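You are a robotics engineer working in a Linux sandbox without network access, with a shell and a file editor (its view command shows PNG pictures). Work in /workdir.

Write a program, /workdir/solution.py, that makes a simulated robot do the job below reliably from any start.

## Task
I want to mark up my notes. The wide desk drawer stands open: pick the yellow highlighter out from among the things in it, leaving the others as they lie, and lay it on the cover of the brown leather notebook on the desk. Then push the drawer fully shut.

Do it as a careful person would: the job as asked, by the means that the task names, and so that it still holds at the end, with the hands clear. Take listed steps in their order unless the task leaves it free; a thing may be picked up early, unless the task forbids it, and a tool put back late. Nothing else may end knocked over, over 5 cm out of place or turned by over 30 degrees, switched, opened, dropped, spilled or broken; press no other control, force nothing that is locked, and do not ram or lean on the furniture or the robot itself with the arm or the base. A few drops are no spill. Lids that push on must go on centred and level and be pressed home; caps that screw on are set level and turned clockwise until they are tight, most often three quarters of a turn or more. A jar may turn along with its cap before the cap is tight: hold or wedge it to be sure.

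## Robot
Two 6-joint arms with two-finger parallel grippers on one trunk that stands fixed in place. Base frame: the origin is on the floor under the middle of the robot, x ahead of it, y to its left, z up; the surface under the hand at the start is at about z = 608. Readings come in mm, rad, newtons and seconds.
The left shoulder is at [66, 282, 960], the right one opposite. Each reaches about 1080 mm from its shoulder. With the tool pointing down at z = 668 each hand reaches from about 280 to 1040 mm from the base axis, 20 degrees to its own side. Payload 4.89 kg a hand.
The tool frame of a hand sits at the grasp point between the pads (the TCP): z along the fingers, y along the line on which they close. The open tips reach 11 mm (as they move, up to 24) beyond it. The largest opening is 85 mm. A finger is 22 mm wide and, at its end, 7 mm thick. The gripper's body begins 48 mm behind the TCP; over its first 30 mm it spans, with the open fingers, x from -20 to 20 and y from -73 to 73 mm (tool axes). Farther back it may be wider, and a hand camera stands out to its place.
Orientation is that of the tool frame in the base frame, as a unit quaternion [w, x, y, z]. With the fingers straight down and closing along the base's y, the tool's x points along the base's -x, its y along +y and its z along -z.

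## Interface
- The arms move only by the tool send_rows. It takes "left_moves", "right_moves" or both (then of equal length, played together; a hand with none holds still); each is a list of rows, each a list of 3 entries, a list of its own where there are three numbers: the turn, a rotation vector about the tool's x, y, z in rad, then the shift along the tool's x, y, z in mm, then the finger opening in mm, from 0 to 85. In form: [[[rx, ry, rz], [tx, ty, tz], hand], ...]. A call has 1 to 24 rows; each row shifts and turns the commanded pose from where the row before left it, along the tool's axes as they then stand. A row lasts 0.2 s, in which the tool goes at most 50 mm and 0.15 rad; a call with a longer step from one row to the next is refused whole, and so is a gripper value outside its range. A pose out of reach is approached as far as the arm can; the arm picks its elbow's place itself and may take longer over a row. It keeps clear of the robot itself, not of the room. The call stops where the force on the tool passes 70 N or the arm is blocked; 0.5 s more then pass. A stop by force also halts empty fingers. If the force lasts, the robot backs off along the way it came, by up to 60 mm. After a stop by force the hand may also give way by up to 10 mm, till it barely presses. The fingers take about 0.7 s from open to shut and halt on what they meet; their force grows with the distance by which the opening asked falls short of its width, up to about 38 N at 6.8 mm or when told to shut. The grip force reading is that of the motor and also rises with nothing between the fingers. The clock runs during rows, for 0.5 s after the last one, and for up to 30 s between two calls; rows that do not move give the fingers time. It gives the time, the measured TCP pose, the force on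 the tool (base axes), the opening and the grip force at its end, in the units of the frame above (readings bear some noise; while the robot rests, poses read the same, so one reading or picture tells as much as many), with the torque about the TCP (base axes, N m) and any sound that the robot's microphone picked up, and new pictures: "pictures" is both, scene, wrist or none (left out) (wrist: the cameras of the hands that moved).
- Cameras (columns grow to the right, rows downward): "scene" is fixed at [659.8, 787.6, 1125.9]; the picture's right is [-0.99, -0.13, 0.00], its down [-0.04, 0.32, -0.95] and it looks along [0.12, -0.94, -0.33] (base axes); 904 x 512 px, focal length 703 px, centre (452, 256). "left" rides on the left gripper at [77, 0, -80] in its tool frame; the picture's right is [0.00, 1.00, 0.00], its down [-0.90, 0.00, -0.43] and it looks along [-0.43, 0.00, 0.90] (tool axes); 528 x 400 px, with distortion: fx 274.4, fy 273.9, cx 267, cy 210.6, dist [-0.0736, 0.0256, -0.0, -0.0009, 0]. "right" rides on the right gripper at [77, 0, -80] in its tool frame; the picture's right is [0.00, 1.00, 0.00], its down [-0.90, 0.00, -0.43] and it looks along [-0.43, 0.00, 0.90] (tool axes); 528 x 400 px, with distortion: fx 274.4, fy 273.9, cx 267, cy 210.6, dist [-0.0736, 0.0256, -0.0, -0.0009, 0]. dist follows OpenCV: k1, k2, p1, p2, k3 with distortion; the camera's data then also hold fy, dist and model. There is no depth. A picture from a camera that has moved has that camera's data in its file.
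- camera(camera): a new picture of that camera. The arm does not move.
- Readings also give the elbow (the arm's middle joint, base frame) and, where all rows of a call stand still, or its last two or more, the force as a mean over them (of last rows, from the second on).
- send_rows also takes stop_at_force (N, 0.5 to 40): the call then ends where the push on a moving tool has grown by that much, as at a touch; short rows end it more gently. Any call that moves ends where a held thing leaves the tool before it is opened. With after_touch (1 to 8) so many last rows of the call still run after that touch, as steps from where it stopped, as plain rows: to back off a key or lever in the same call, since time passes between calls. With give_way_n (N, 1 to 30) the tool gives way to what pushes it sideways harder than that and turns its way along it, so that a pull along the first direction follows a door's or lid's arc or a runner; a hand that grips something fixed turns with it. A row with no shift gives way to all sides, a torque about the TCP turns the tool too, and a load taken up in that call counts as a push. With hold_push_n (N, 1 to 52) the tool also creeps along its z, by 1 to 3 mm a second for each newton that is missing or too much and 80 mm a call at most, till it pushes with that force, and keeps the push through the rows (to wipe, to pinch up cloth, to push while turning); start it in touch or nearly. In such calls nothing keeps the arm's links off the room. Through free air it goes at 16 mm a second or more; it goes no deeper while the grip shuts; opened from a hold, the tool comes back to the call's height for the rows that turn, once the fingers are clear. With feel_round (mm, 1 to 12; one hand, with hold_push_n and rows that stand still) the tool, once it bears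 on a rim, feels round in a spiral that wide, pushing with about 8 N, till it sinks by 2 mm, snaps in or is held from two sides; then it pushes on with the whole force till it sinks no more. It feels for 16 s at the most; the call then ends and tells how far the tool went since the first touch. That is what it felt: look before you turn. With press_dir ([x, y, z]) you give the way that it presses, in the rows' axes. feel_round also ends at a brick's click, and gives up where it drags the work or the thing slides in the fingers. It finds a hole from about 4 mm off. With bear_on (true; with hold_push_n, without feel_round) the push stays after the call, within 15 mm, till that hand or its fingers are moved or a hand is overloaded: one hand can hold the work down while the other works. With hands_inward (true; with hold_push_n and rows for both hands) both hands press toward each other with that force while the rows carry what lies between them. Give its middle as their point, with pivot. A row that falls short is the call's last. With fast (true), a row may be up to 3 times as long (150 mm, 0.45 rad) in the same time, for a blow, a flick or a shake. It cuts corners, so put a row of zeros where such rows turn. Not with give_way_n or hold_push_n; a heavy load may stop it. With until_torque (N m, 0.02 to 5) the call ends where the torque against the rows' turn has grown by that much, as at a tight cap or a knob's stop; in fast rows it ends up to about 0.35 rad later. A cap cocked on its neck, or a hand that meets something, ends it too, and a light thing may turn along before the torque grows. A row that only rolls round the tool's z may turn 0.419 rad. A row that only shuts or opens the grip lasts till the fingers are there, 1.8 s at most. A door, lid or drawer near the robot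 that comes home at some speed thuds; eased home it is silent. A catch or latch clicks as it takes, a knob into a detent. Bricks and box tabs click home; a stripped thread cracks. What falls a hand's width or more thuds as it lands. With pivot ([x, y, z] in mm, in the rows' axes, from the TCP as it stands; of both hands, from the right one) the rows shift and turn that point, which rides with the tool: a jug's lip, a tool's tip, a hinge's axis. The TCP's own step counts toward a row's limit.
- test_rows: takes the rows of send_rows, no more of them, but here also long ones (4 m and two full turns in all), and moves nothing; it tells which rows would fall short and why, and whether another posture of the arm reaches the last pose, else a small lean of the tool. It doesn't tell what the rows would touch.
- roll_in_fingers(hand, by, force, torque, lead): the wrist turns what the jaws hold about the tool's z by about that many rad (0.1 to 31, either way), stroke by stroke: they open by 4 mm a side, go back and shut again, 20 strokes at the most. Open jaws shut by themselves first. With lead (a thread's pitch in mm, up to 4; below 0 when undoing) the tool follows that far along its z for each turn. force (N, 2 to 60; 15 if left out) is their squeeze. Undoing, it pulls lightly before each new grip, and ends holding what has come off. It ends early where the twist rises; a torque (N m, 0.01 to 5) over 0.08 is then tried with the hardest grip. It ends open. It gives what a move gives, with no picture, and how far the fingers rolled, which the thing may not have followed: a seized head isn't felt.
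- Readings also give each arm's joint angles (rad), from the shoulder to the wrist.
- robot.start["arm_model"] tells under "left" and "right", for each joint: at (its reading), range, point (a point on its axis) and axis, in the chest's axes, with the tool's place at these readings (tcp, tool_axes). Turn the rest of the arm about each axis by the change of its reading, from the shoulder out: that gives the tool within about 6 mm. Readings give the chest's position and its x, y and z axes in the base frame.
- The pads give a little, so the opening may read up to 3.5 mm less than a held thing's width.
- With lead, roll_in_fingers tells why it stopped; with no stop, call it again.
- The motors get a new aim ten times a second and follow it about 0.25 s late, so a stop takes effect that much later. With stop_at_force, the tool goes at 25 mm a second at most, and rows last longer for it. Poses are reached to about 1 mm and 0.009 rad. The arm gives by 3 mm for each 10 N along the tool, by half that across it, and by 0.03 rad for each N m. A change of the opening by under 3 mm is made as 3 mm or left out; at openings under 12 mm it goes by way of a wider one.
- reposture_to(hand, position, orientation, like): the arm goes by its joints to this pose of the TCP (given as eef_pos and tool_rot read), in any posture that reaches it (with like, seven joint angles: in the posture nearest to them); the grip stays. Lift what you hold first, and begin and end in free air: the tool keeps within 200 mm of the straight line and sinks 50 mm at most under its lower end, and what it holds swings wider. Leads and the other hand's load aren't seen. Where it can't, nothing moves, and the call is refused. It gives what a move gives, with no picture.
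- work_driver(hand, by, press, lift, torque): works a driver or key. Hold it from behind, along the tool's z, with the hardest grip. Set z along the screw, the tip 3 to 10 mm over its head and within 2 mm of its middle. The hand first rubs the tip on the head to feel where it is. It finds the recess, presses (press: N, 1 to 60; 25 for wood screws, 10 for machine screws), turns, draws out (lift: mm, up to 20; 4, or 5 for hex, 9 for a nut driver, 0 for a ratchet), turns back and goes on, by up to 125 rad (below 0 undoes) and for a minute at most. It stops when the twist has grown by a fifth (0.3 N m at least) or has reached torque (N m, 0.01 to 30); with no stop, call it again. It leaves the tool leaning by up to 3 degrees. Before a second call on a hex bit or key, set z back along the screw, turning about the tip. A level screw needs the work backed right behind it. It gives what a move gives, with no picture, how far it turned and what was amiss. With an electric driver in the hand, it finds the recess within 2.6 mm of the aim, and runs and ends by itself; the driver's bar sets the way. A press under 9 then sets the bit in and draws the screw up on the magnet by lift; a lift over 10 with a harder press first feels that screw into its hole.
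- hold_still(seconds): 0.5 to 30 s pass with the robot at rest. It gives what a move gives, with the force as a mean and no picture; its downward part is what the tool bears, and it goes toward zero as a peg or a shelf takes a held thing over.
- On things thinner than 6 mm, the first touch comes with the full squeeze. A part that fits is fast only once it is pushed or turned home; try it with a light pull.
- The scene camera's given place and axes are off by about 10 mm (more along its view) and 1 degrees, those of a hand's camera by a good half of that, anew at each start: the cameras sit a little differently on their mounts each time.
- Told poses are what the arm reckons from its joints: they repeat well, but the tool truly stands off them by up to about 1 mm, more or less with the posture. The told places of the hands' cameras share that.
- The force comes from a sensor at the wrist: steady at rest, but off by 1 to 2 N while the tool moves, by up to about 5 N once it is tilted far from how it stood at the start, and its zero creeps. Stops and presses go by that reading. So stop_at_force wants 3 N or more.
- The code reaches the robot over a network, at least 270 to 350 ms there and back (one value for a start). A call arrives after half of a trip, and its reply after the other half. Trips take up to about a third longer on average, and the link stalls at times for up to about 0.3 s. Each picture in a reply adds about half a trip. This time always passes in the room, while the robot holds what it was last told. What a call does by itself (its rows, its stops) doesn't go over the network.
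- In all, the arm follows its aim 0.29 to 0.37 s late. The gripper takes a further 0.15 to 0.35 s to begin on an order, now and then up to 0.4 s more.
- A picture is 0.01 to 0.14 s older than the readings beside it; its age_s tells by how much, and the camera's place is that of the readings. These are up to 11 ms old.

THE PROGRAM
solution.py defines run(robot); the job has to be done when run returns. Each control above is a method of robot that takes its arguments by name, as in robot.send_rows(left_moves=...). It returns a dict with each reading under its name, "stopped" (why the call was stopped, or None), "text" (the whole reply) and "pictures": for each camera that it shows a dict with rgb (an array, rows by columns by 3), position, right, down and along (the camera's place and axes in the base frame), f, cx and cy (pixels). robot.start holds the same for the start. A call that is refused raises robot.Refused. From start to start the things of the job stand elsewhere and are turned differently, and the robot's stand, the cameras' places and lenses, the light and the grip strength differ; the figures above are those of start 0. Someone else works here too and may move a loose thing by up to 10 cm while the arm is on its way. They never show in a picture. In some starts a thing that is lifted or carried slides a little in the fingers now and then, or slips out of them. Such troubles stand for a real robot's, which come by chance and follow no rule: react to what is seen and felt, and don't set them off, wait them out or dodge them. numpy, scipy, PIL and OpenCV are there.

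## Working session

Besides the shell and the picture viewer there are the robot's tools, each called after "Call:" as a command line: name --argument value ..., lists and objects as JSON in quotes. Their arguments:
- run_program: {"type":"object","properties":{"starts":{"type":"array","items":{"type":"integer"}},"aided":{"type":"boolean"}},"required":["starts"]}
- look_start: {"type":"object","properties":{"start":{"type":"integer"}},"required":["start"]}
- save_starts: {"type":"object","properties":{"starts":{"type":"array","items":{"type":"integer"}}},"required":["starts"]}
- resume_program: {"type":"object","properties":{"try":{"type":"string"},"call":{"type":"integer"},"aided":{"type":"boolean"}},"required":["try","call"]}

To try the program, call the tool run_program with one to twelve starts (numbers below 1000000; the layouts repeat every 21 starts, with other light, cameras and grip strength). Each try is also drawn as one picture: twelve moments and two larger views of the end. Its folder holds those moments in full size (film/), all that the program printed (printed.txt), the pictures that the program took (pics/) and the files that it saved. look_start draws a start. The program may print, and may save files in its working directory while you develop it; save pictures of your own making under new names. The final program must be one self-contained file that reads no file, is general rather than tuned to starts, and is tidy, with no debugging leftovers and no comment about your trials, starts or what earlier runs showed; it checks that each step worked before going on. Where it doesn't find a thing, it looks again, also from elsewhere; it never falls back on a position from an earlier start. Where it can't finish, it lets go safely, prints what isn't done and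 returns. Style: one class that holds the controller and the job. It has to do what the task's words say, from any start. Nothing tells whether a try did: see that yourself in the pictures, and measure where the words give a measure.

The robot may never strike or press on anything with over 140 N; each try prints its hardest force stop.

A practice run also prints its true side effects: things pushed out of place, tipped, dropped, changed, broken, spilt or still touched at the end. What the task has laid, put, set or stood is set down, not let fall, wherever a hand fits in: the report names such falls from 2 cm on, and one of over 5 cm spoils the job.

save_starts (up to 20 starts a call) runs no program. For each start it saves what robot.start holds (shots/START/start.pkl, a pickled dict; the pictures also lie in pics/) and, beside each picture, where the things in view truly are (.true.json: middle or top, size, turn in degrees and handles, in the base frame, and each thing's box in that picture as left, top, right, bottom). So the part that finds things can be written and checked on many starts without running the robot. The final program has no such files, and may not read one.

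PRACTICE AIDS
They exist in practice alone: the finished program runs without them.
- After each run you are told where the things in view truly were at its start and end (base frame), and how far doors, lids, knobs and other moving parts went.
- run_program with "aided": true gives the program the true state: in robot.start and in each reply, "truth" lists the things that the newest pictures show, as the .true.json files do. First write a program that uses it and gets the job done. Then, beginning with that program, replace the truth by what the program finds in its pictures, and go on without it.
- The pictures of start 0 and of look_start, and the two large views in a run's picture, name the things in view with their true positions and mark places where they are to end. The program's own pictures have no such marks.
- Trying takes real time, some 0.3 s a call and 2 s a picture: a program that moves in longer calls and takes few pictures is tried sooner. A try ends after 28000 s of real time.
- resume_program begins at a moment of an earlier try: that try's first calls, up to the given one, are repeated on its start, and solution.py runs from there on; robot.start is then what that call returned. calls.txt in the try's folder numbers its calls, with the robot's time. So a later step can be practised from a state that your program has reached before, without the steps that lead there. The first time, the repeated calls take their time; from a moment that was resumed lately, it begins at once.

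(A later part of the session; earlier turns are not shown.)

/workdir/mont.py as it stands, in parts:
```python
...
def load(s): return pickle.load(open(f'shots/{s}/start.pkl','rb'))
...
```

View /workdir/m0.png

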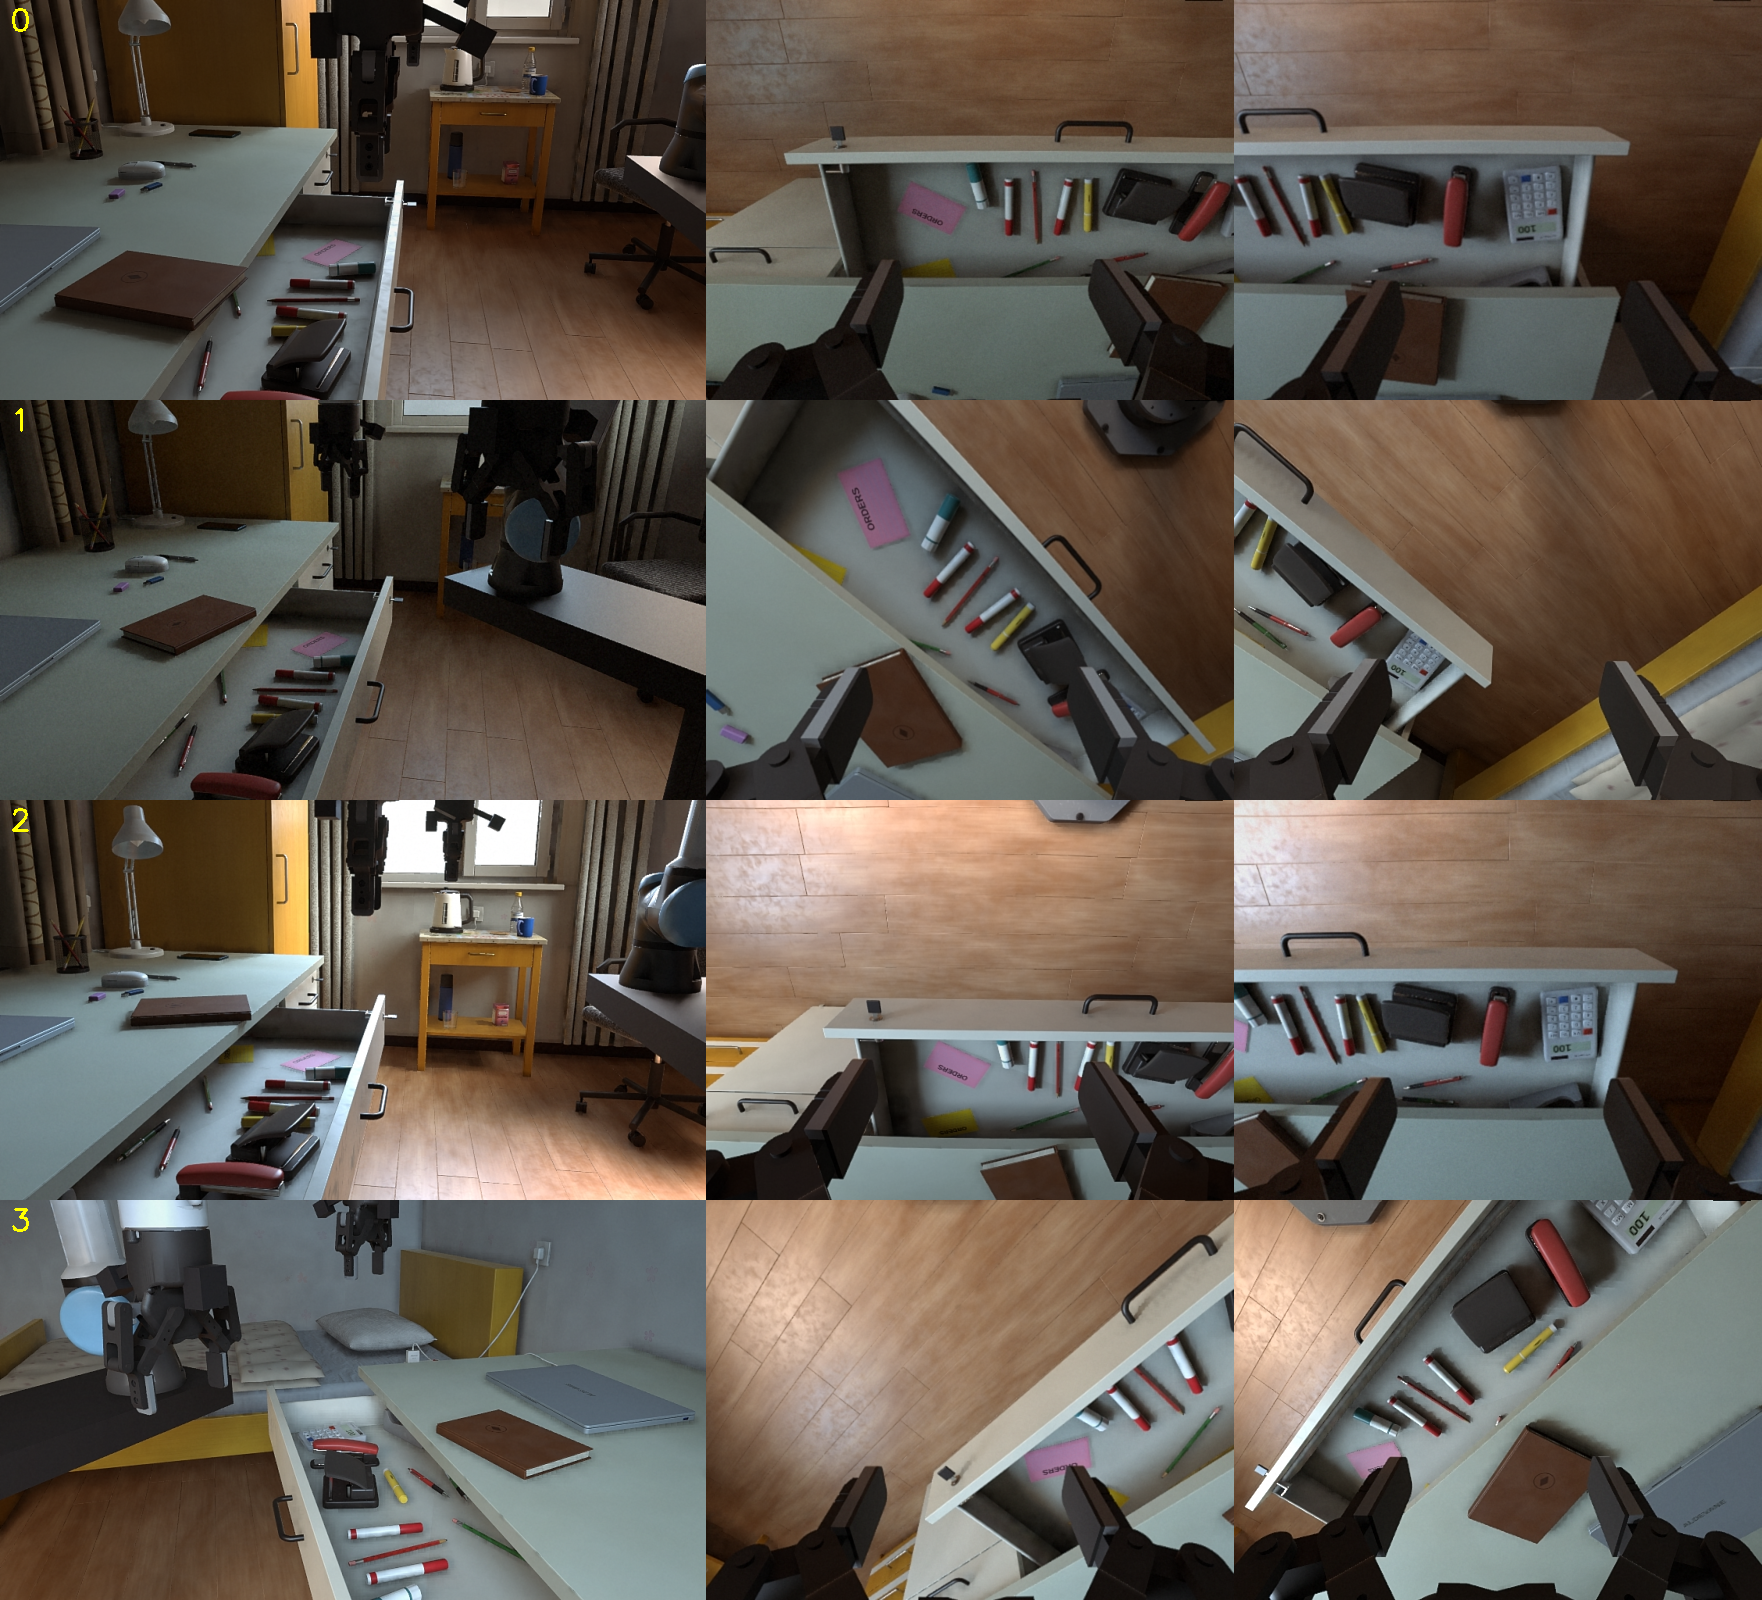

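View /workdir/m1.png

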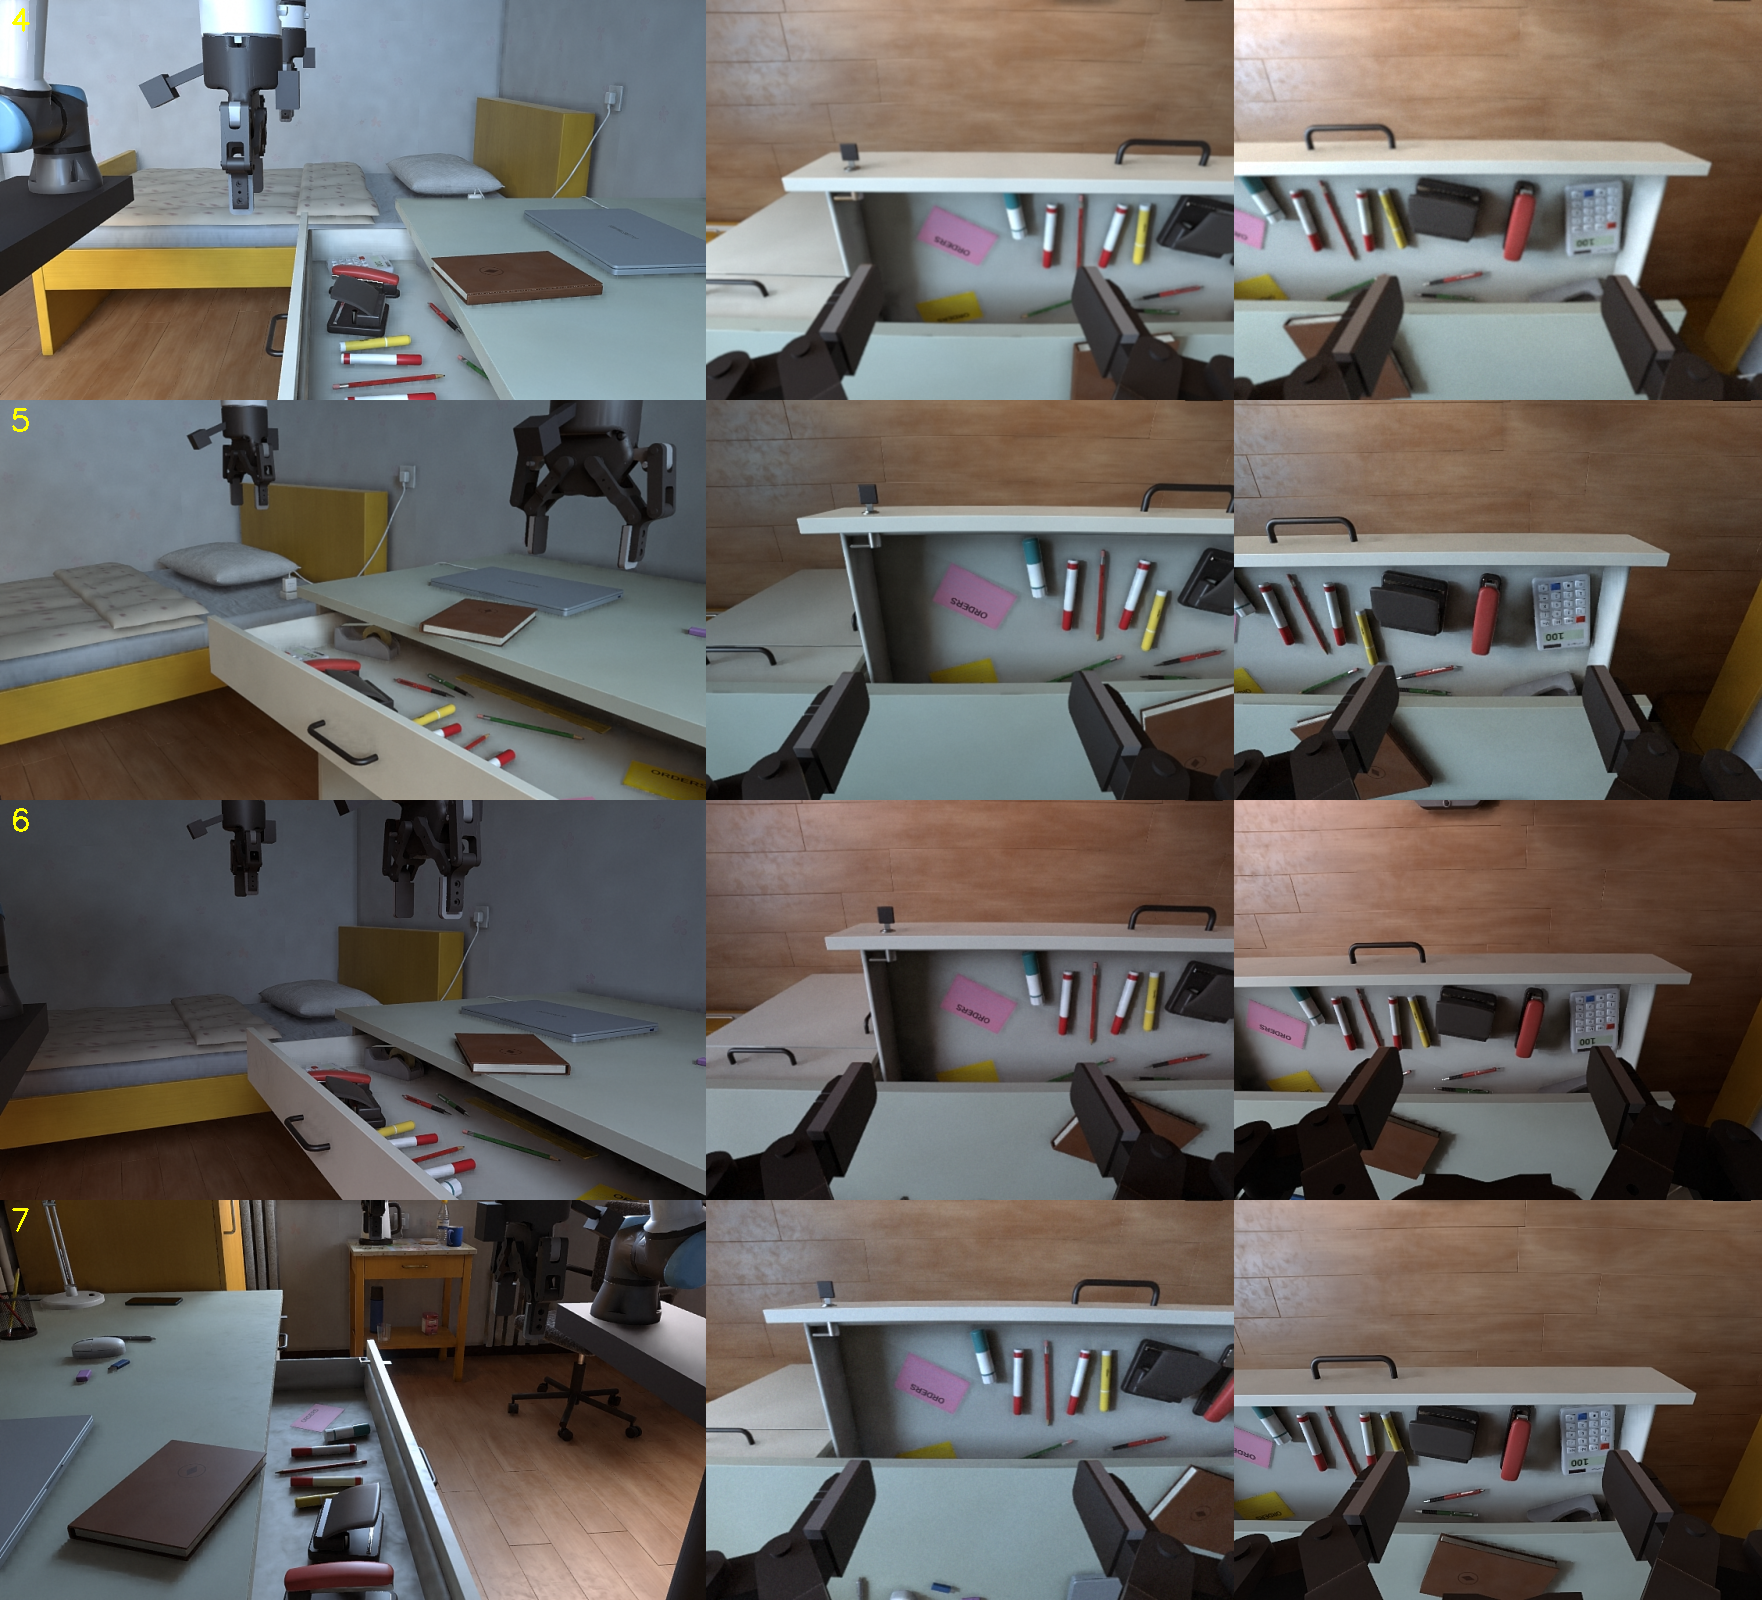

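View /workdir/m2.png

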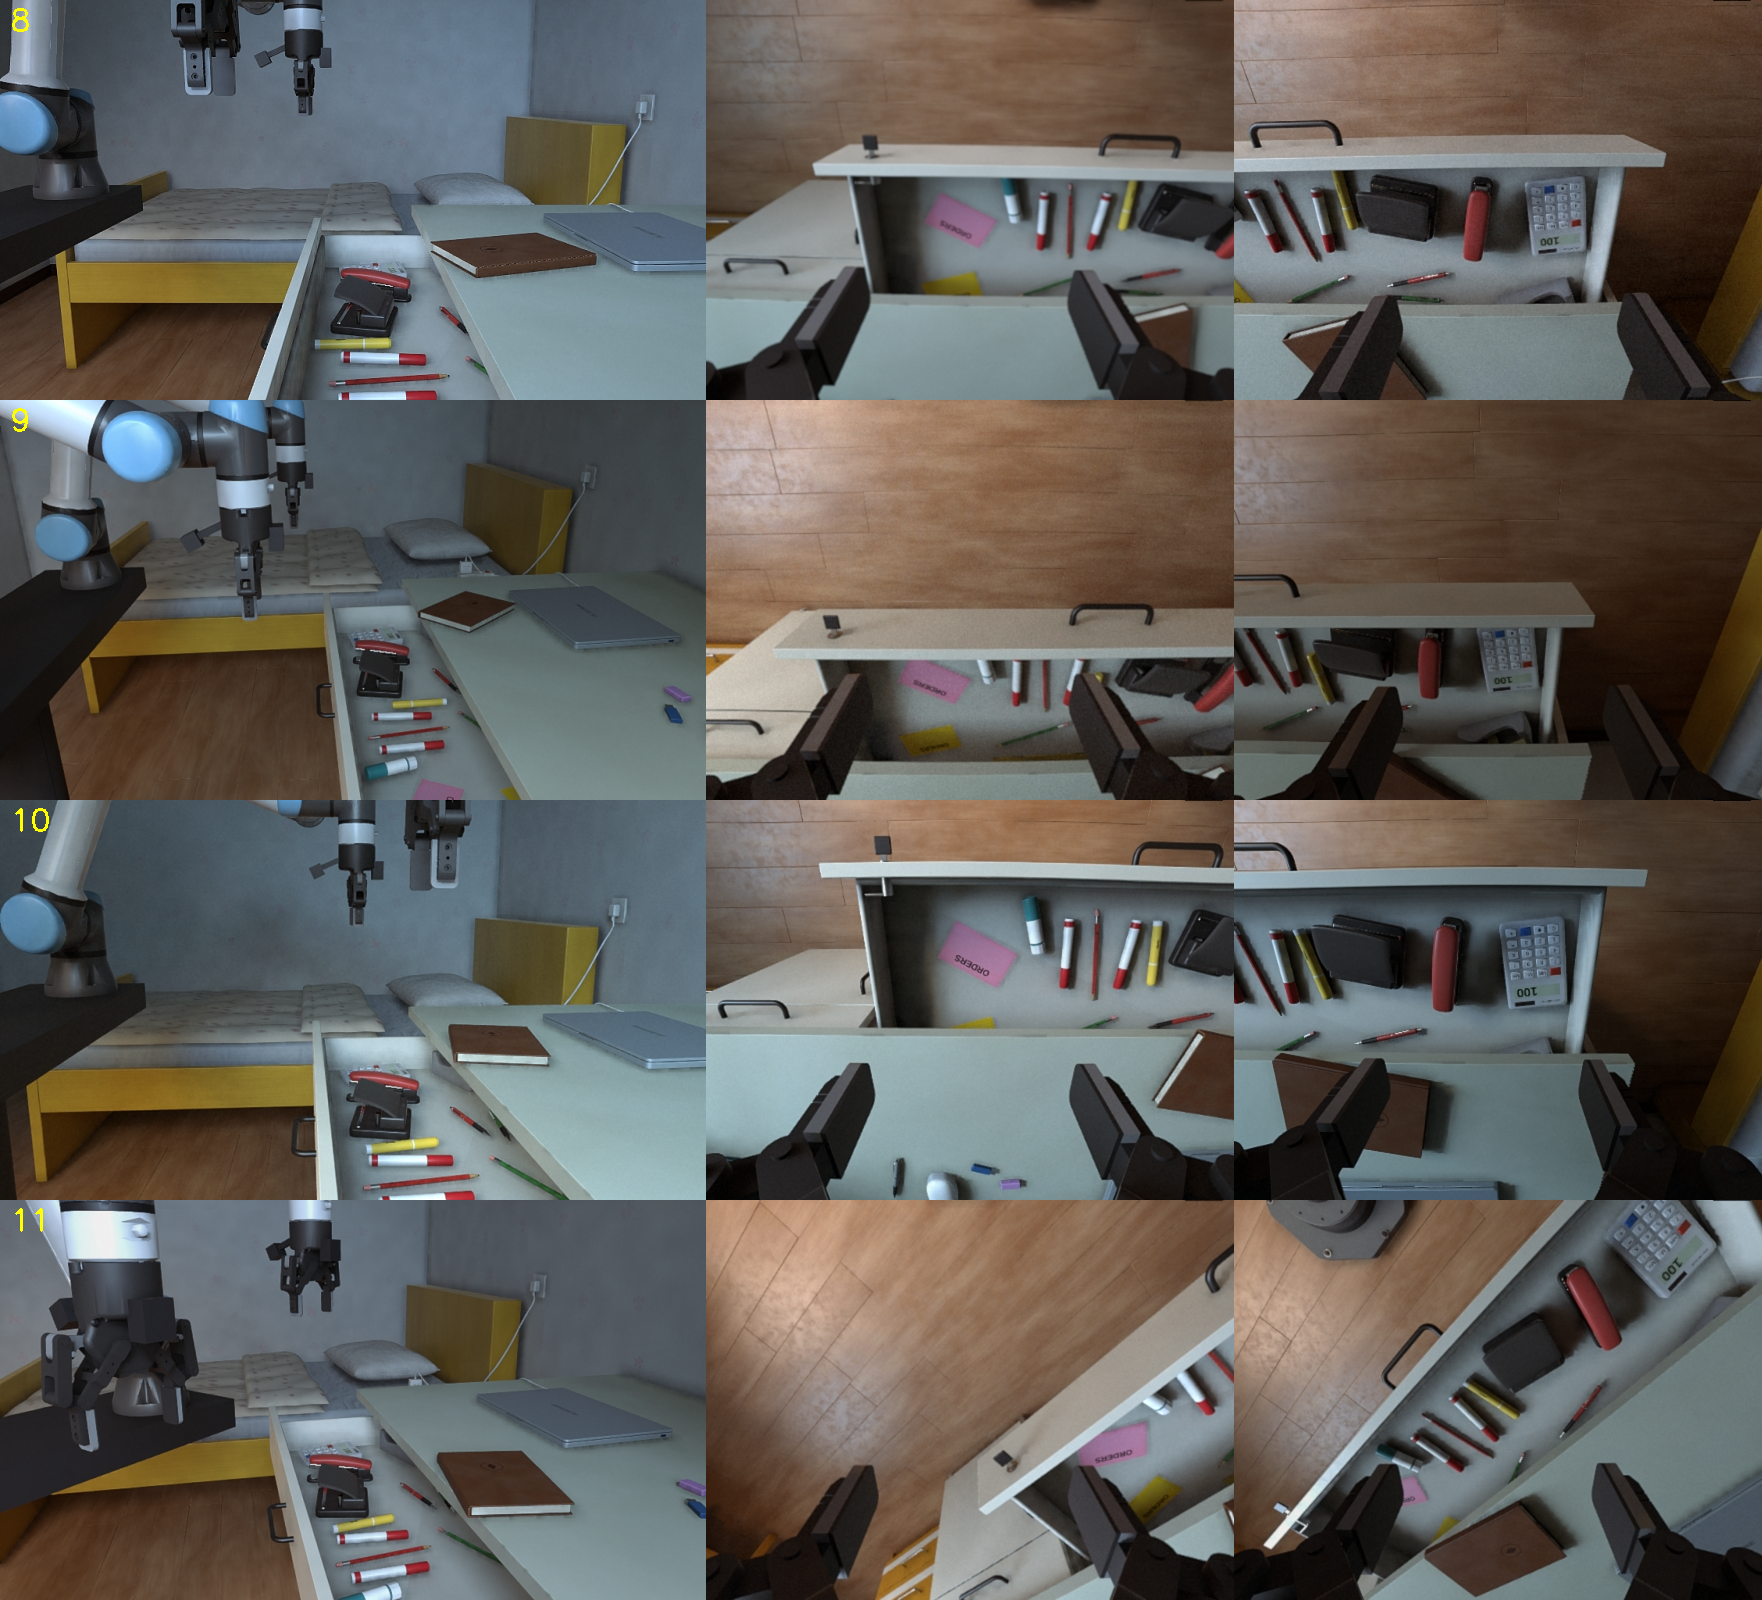

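```bash
cd /workdir; cat > base.py <<'E'
import pickle
import numpy as np
from scipy.spatial.transform import Rotation as Rot

def quat(q): return Rot.from_quat([q[1],q[2],q[3],q[0]]).as_matrix()
DOWN=np.diag([-1.,1,-1])
def Rz(a): return Rot.from_euler('z',a,degrees=True).as_matrix()
def Ry(a): return Rot.from_euler('y',a,degrees=True).as_matrix()
def Rx(a): return Rot.from_euler('x',a,degrees=True).as_matrix()
class B:
    def __init__(s,robot):
        s.r=robot; s.last=robot.start; s.op={'left':85,'right':85}; s.log=[]
    def pose(s,h): return np.array(s.last[h+'_eef_pos']),quat(s.last[h+'_tool_rot'])
    def rows(s,h,p,R,op=None,step=40,turn=.14):
        p0,R0=s.pose(h)
        if op is not None: s.op[h]=op
        rv=Rot.from_matrix(R0.T@R).as_rotvec()
        n=int(max(1,np.ceil(np.linalg.norm(p-p0)/step),np.ceil(np.linalg.norm(rv)/turn)))
        out=[]
        for i in range(n):
            Ri=R0@Rot.from_rotvec(rv*i/n).as_matrix()
            out.append([(rv/n).tolist(),(Ri.T@(p-p0)/n).tolist(),s.op[h]])
        return out
    def go(s,h,p,R,op=None,step=40,turn=.14,**k):
        p=np.array(p,float)
        rows=s.rows(h,p,R,op,step,turn)
        for i in range(0,len(rows),24):
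            s.last=s.r.send_rows(**{h+'_moves':rows[i:i+24]},**k)
            if s.last['stopped']: print('STOP',s.last['stopped']);break
        q,Q=s.pose(h)
        print(h,'err',np.round(q-p,1),np.round(np.degrees(Rot.from_matrix(R.T@Q).as_rotvec()),2),s.last[h+'_joint angles'],s.last[h+'_contact_force'])
    def snap(s,c,tag=''):
        r=s.r.camera(camera=c)
        s.log.append((tag,c,r,s.last))
        return r
    def save(s,name='log.pkl'): pickle.dump(s.log,open(name,'wb'))
E
cat base.py > solution.py; cat >> solution.py <<'E'
def run(robot):
    b=B(robot)
    P=robot.start['pictures']['scene']
    c=np.array([640.,-330,1030])
    b.go('left',[560,420,1100],DOWN)
    print(b.last['text'])
    for op in (85,30,0):
        for yaw in (0,45,90):
            b.go('right',c,Rz(yaw)@DOWN,op)
            b.last=robot.hold_still(seconds=1.0)
            r=b.snap('scene',f'{op}_{yaw}')
        b.snap('right',f'w{op}')
    print(r['text']); print(r.keys())
    b.go('right',[640,-330,1000],DOWN,85)
    rows=b.rows('right',np.array([1100,-100,790.]),DOWN,step=100)
    t=robot.test_rows(right_moves=rows); print(t)
    b.go('right',[600,-420,1000],DOWN,85)
    for i,(p,yaw,tilt) in enumerate([([700,0,950],0,0),([800,0,950],0,0),([880,0,900],0,-15),([750,100,880],30,0),([750,-50,880],-30,0),([750,0,820],0,0),([600,0,850],0,0),([600,0,800],0,-30)]):
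        b.go('left',p,Rz(yaw)@Ry(tilt)@DOWN,85)
        b.snap('left',f'v{i}')
    b.save()
E
```

```text
(no output)
```

Call:
run_program --starts '[4]' --aided true

```text
start 4: the program ran to its end; ended at 74 s after 50 calls; force stops 0; side effects: none; picture: runs/002_start4/film.png
truly, at the start (base frame, mm): highlighter middle [730.0, 0.0, 617.0], turned 9.0 degrees; leather notebook middle [935.0, -59.0, 758.0], turned 98.0 degrees; wide desk drawer middle [751.0, -30.0, 636.0], slid to 260.0 (shut 0.0, open 340.0); wide desk drawer key middle [605.0, -464.0, 685.0], turned to -0.0 degrees (shut 0.0, open 90.0); glue stick middle [683.0, -233.0, 620.0], turned -75.0 degrees; hole punch lever middle [700.0, 102.0, 666.0], turned to -0.0 degrees (shut 0.0, open 16.0); stapler arm middle [731.0, 230.0, 649.0], turned to -0.0 degrees (shut 0.0, open 9.0); index card middle [740.0, -330.0, 609.0], turned -118.0 degrees; marker pen middle [730.0, -167.0, 616.0], turned 93.0 degrees; hole punch middle [710.0, 100.0, 627.0], turned -102.0 degrees; stapler middle [730.0, 230.0, 624.0], turned -9.0 degrees; marker cap middle [779.0, -165.0, 616.0], turned 93.0 degrees; pencil middle [740.0, -110.0, 612.0], turned 8.0 degrees; calculator middle [730.0, 370.0, 618.0], turned -83.0 degrees; marker pen middle [730.0, -53.0, 616.0], turned 86.0 degrees
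truly, at the end (base frame, mm): highlighter middle [730.0, 0.0, 617.0], turned 9.0 degrees; leather notebook middle [935.0, -59.0, 758.0], turned 98.0 degrees; wide desk drawer middle [751.0, -30.0, 636.0], slid to 260.0 (shut 0.0, open 340.0); hole punch lever middle [700.0, 102.0, 666.0], turned to -0.0 degrees (shut 0.0, open 16.0); marker pen middle [730.0, -53.0, 616.0], turned 86.0 degrees; hole punch middle [710.0, 100.0, 627.0], turned -102.0 degrees; pencil middle [740.0, -110.0, 612.0], turned 8.0 degrees; marker cap middle [779.0, -56.0, 616.0], turned 86.0 degrees; marker pen middle [730.0, -167.0, 616.0], turned 93.0 degrees; glue stick middle [683.0, -233.0, 620.0], turned -75.0 degrees; marker cap middle [779.0, -165.0, 616.0], turned 93.0 degrees; stapler arm middle [731.0, 230.0, 649.0], turned to -0.0 degrees (shut 0.0, open 9.0); wide desk drawer key middle [605.0, -464.0, 685.0], turned to -0.0 degrees (shut 0.0, open 90.0); stapler middle [730.0, 230.0, 624.0], turned -9.0 degrees; notebook cover middle [935.0, -57.0, 767.0], turned to -0.0 degrees (shut 0.0, open 170.0); pen middle [870.0, 100.0, 613.0], turned -76.0 degrees
truly, parts that move: wide desk drawer slides from 0 (shut) to 340 (open) mm: 260 at the start, 260 to 260 on the way, 260 at the end; wide desk drawer key turns from 0 (shut) to 90 (open) degrees: -0 at the start, -0 to -0 on the way, -0 at the end; hole punch lever turns from 0 (shut) to 16 (open) degrees: -0 at the start, -0 to -0 on the way, -0 at the end; stapler arm turns from 0 (shut) to 9 (open) degrees: -0 at the start, -0 to -0 on the way, -0 at the end; notebook cover turns from 0 (shut) to 170 (open) degrees: -0 at the start, -0 to -0 on the way, -0 at the end
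ad; no clear posture reaches the last pose from here)', 'right hand would fall short': 'row 4, 5, 6 (row 4: joint 3 at its end (1 is at the shoulder); short by 4.0 mm and 0.0 rad; no clear posture reaches the last pose from here)', 'truth': [{'name': 'highlighter', 'centre': [730.0, 0.0, 617.0], 'size': [122.0, 17.0, 17.0], 'yaw': 9.0, 'tilt': 0, 'foot_top_z': [608.0, 625.0]}, {'name': 'leather notebook', 'centre': [935.0, -59.0, 758.0], 'size': [150.0, 212.0, 16.0], 'yaw': 98.0, 'tilt': 0, 'foot_top_z': [750.0, 765.0]}, {'name': 'wide desk drawer', 'centre': [751.0, -30.0, 636.0], 'handles': [[558.0, -30.0, 652.0]], 'moves': 'slides', 'axis': [-1.0, 0.0, 0.0], 'now': 260.0, 'shut_open': [0.0, 340.0]}, {'name': 'wide desk drawer key', 'centre': [605.0, -464.0, 685.0], 'handles': [[567.0, -462.0, 685.0]], 'moves': 'turns', 'axis': [-1.0, 0.0, 0.0], 'pivot': [590.0, -462.0, 685.0], 'now': -0.0, 'shut_open': [0.0, 90.0]}, {'name': 'glue stick', 'centre': [683.0, -233.0, 620.0], 'size': [25.0, 24.0, 97.0], 'yaw': -75.0, 'tilt': 90, 'foot_top_z': [608.0, 632.0]}, {'name': 'index card', 'centre': [740.0, -330.0, 609.0], 'size': [127.0, 76.0, 2.0], 'yaw': -118.0, 'tilt': 0, 'foot_top_z': [608.0, 610.0]}, {'name': 'marker pen', 'centre': [730.0, -167.0, 616.0], 'size': [17.0, 17.0, 120.0], 'yaw': 93.0, 'tilt': 90, 'foot_top_z': [606.0, 627.0]}, {'name': 'marker cap', 'centre': [779.0, -165.0, 616.0], 'size': [17.0, 17.0, 40.0], 'yaw': 93.0, 'tilt': 90, 'foot_top_z': [606.0, 627.0]}], 'pictures': {}}
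right err [-0.2  0.1  0.4] [ 0.23 -0.34 -0.46] [-0.25, 0.131, 0.0, 1.803, 1.939, 1.573, -0.257] [0.2, -0.1, 1.0]
left err [0.7 1.1 0.1] [0.   0.11 0.  ] [0.403, 0.698, 0.0, 1.112, 1.81, 1.569, 0.403] [0.3, 0.1, -0.3]
left err [ 0.2 -1.   0.7] [ 0.   -0.46  0.  ] [0.36, 0.956, 0.0, 0.646, 1.611, 1.573, 0.361] [0.2, 0.5, 0.2]
left err [-0.2  0.7 -0.9] [-0.23  0.3   0.03] [0.351, 1.065, 0.0, 0.649, 1.955, 1.662, 0.34] [0.8, 0.7, 0.0]
left err [-0.6 -0.5 -0.4] [ 0.17 -0.19 -0.02] [0.258, 0.74, 0.0, 1.232, 1.976, 1.573, 0.782] [0.6, -0.2, -0.1]
left err [ 0.2 -0.3 -0.7] [-0.02  0.36 -0.09] [0.436, 0.942, 0.0, 0.853, 1.789, 1.571, -0.086] [0.1, 0.7, -0.5]
left err [1.  0.4 0.1] [0.34 0.11 0.  ] [0.377, 0.916, 0.0, 1.065, 1.983, 1.566, 0.377] [0.3, 0.2, 0.5]
left err [-0.6  0.5 -0.3] [-0.11 -0.34  0.23] [0.466, 0.607, 0.0, 1.552, 2.164, 1.576, 0.463] [1.1, 0.4, -0.7]
left err [ 0.5 -0.4  0.4] [-0.06  0.2  -0.22] [0.559, 0.681, 0.0, 1.859, 2.991, 1.838, 0.503] [0.6, 1.6, 0.1]
```

```bash
cd /workdir; ls runs/002_start4 runs/002_start4/pics | head -60; head -c 3500 runs/002_start4/printed.txt; echo; cat runs/002_start4/calls.txt | head -20
python3 -c "
import pickle,cv2,numpy as np
L=pickle.load(open('runs/002_start4/log.pkl','rb'))
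ims=[r['pictures']['scene']['rgb'] for t,c,r,l in L if c=='scene']
ims=[cv2.resize(((i[0:260,200:560]/255.)**.6*255).astype('uint8'),None,fx=1.6,fy=1.6) for i in ims]
cv2.imwrite('m0.png',np.vstack([np.hstack(ims[i:i+3]) for i in (0,3,6)])[...,::-1])
ims=[r['pictures'][c]['rgb'] for t,c,r,l in L if c!='scene']
ims.append(ims[0]*0)
cv2.imwrite('m1.png',np.vstack([np.hstack(ims[i:i+3]) for i in (0,3,6,9)])[...,::-1])
"
```

```text
runs/002_start4:
calls.txt
film
film.png
log.pkl
pics
printed.txt
solution.py

runs/002_start4/pics:
000_left.json
000_left.png
000_right.json
000_right.png
000_scene.json
000_scene.png
005_scene.json
005_scene.png
008_scene.json
008_scene.png
011_scene.json
011_scene.png
012_right.json
012_right.png
016_scene.json
016_scene.png
019_scene.json
019_scene.png
022_scene.json
022_scene.png
023_right.json
023_right.png
027_scene.json
027_scene.png
030_scene.json
030_scene.png
033_scene.json
033_scene.png
034_right.json
034_right.png
040_left.json
040_left.png
043_left.json
043_left.png
045_left.json
045_left.png
048_left.json
048_left.png
050_left.json
050_left.png
053_left.json
053_left.png
055_left.json
055_left.png
057_left.json
057_left.png
left err [-0.8  0.3 -0.3] [0.34 0.   0.  ] [-0.274, -0.019, 0.0, 1.7, 1.679, 1.566, -0.274] [0.2, -0.4, -0.9]
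t: 2.2
left_eef_pos: [559.2, 420.3, 1099.7]
left_tool_rot: [0.0, 0.0, 1.0, -0.003]
left_contact_force: [0.2, -0.4, -0.9]
left_moment: [0.06, 0.04, -0.01]
left_opening: 85.2
left_grip_force: 0.1
left_joint angles: [-0.274, -0.019, 0.0, 1.7, 1.679, 1.566, -0.274]
left_elbow: [54.0, 411.2, 1385.0]
right_eef_pos: [564.1, -298.4, 947.4]
right_tool_rot: [0.0, 0.001, 1.0, 0.001]
right_contact_force: [0.2, -0.1, 0.0]
right_moment: [0.03, 0.05, 0.0]
right_opening: 85.2
right_grip_force: 0.1
right_joint angles: [-0.024, 0.14, 0.0, 1.943, 2.08, 1.569, -0.024]
right_elbow: [119.2, -414.1, 1381.0]
left joints allow a turn about the tool's z of: [2.793, -3.316]
chest position: [-0.3, 0.0, 960.0]
chest axes: [[1.0, 0.0001, 0.0001], [-0.0001, 1.0, 0.0], [-0.0001, 0.0, 1.0]]
right err [ 0.1 -0.1  0.2] [-0.11  0.11  0.11] [-0.077, 0.222, 0.0, 1.613, 1.833, 1.569, -0.077] [0.1, 0.2, 0.0]
right err [-0.1  0.2  0. ] [ 0.17  0.19 -0.28] [-0.073, 0.222, 0.0, 1.614, 1.836, 1.576, -0.866] [0.5, -0.3, 0.0]
right err [-0.2  0.2 -0.3] [ 0.24  0.24 -0.32] [-0.075, 0.22, 0.0, 1.62, 1.841, 1.573, -1.651] [-0.1, 0.1, -0.2]
right err [ 0.   0.2 -0.2] [-0.11  0.    0.  ] [-0.077, 0.22, 0.0, 1.616, 1.836, 1.569, -0.077] [-0.2, -0.4, 0.2]
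right err [ 0.   0.2 -0.1] [-0.21 -0.09  0.18] [-0.077, 0.222, 0.0, 1.614, 1.834, 1.567, -0.859] [-0.1, 0.2, 0.4]
right err [0.1 0.2 0. ] [-0.16  0.32 -0.16] [-0.073, 0.222, 0.0, 1.613, 1.834, 1.576, -1.648] [0.4, -0.1, 0.2]
right err [ 0.   0.2 -0.2] [ 0.    0.11 -0.34] [-0.075, 0.222, 0.0, 1.614, 1.834, 1.571, -0.08] [0.4, 0.1, 0.4]
right err [ 0.1  0.1 -0.1] [0.   0.   0.33] [-0.077, 0.222, 0.0, 1.614, 1.836, 1.571, -0.855] [0.2, 0.1, 0.4]
right err [ 0.2  0.1 -0.1] [-0.   -0.16 -0.49] [-0.077, 0.222, 0.0, 1.614, 1.836, 1.569, -1.655] [-0.1, -0.4, 0.1]
taken
dict_keys(['stopped', 'text', 'taken', 'truth', 'pictures'])
right err [ 0.3  0.1 -0.5] [-0.23 -0.23  0.34] [-0.079, 0.241, 0.0, 1.67, 1.915, 1.567, -0.073] [0.1, -0.4, 0.2]
{'stopped': None, 'text': 'right hand would fall short: row 4, 5, 6 (row 4: joint 3 at its end (1 is at the shoulder); short by 4.0 mm and 0.0 rad; no clear posture reaches the last pose from here)', 'right hand would fall short': 'row 4, 5, 6 (row 4: joint 3 at its end (1 is at the shoulder); short by 4.0 mm and 0.0 rad; no clear posture reaches the last pose from here)', 'truth': [{'name': 'highlighter', 'centre': [730.0, 0.0, 617.0], 'size': [122.0, 17.0, 17.0], 'yaw': 9.0, 'tilt': 0, 'foot_top_z': [608.0, 625.0]}, {'name': 'leather notebook', 'centre': [935.0, -59.0, 758.0], 'size': [150.0, 212.0, 16.0], 'yaw': 98.0, 'tilt': 0, 'foot_top_z': [750.0, 765.0]}, {'name': 'wide desk drawer', 'centre': [751.0, -30.0, 636.0], 'handles': [[558.0, -30.0, 652.0]], 'moves': 'slides', 'axis': [-1.0, 0.0, 0.0], 'now': 260.0, 'shut_open': [0.0, 340.0]}, {'name': 'wide desk drawer key', 'centre': [605.0, -464.0, 685.0], 'handles': [[567.0, -462.0, 685.0]], 'moves': 'turns', 'axis': [-1.0, 0.0, 0.0], 'pivot': [590.0, -462.0, 685.0], 'now': -0.0, 'shut_open':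 [0.0, 90.0]}, {'name': 'glue stick', 'centre': [683.0, -233.0, 620.0], 'size': [25.0, 24.0, 97.0], 'yaw': -75.0, 'tilt': 90, 'foot_top_z': [608.0, 632.0]}, {'name': 'index card', 'centre': [740.0, -330.0, 609.0], 'size': [127.0, 76.0, 2.0], 'yaw': -118.0, 'tilt': 0, 'foot_top_z': [608.0, 610.0]}, {'name': 'marker pen', 'centre': [730.0, -167.0, 616.0], 'size':
1 2.2 s send_rows
2 3.8 s send_rows
3 5.6 s hold_still
4 6.0 s camera
5 8.3 s send_rows
6 10.2 s hold_still
7 10.5 s camera
8 12.8 s send_rows
9 14.7 s hold_still
10 15.0 s camera
11 15.5 s camera
12 19.0 s send_rows
13 20.9 s hold_still
14 21.2 s camera
15 23.6 s send_rows
16 25.4 s hold_still
17 25.8 s camera
18 28.1 s send_rows
19 30.0 s hold_still
20 30.3 s camera
```

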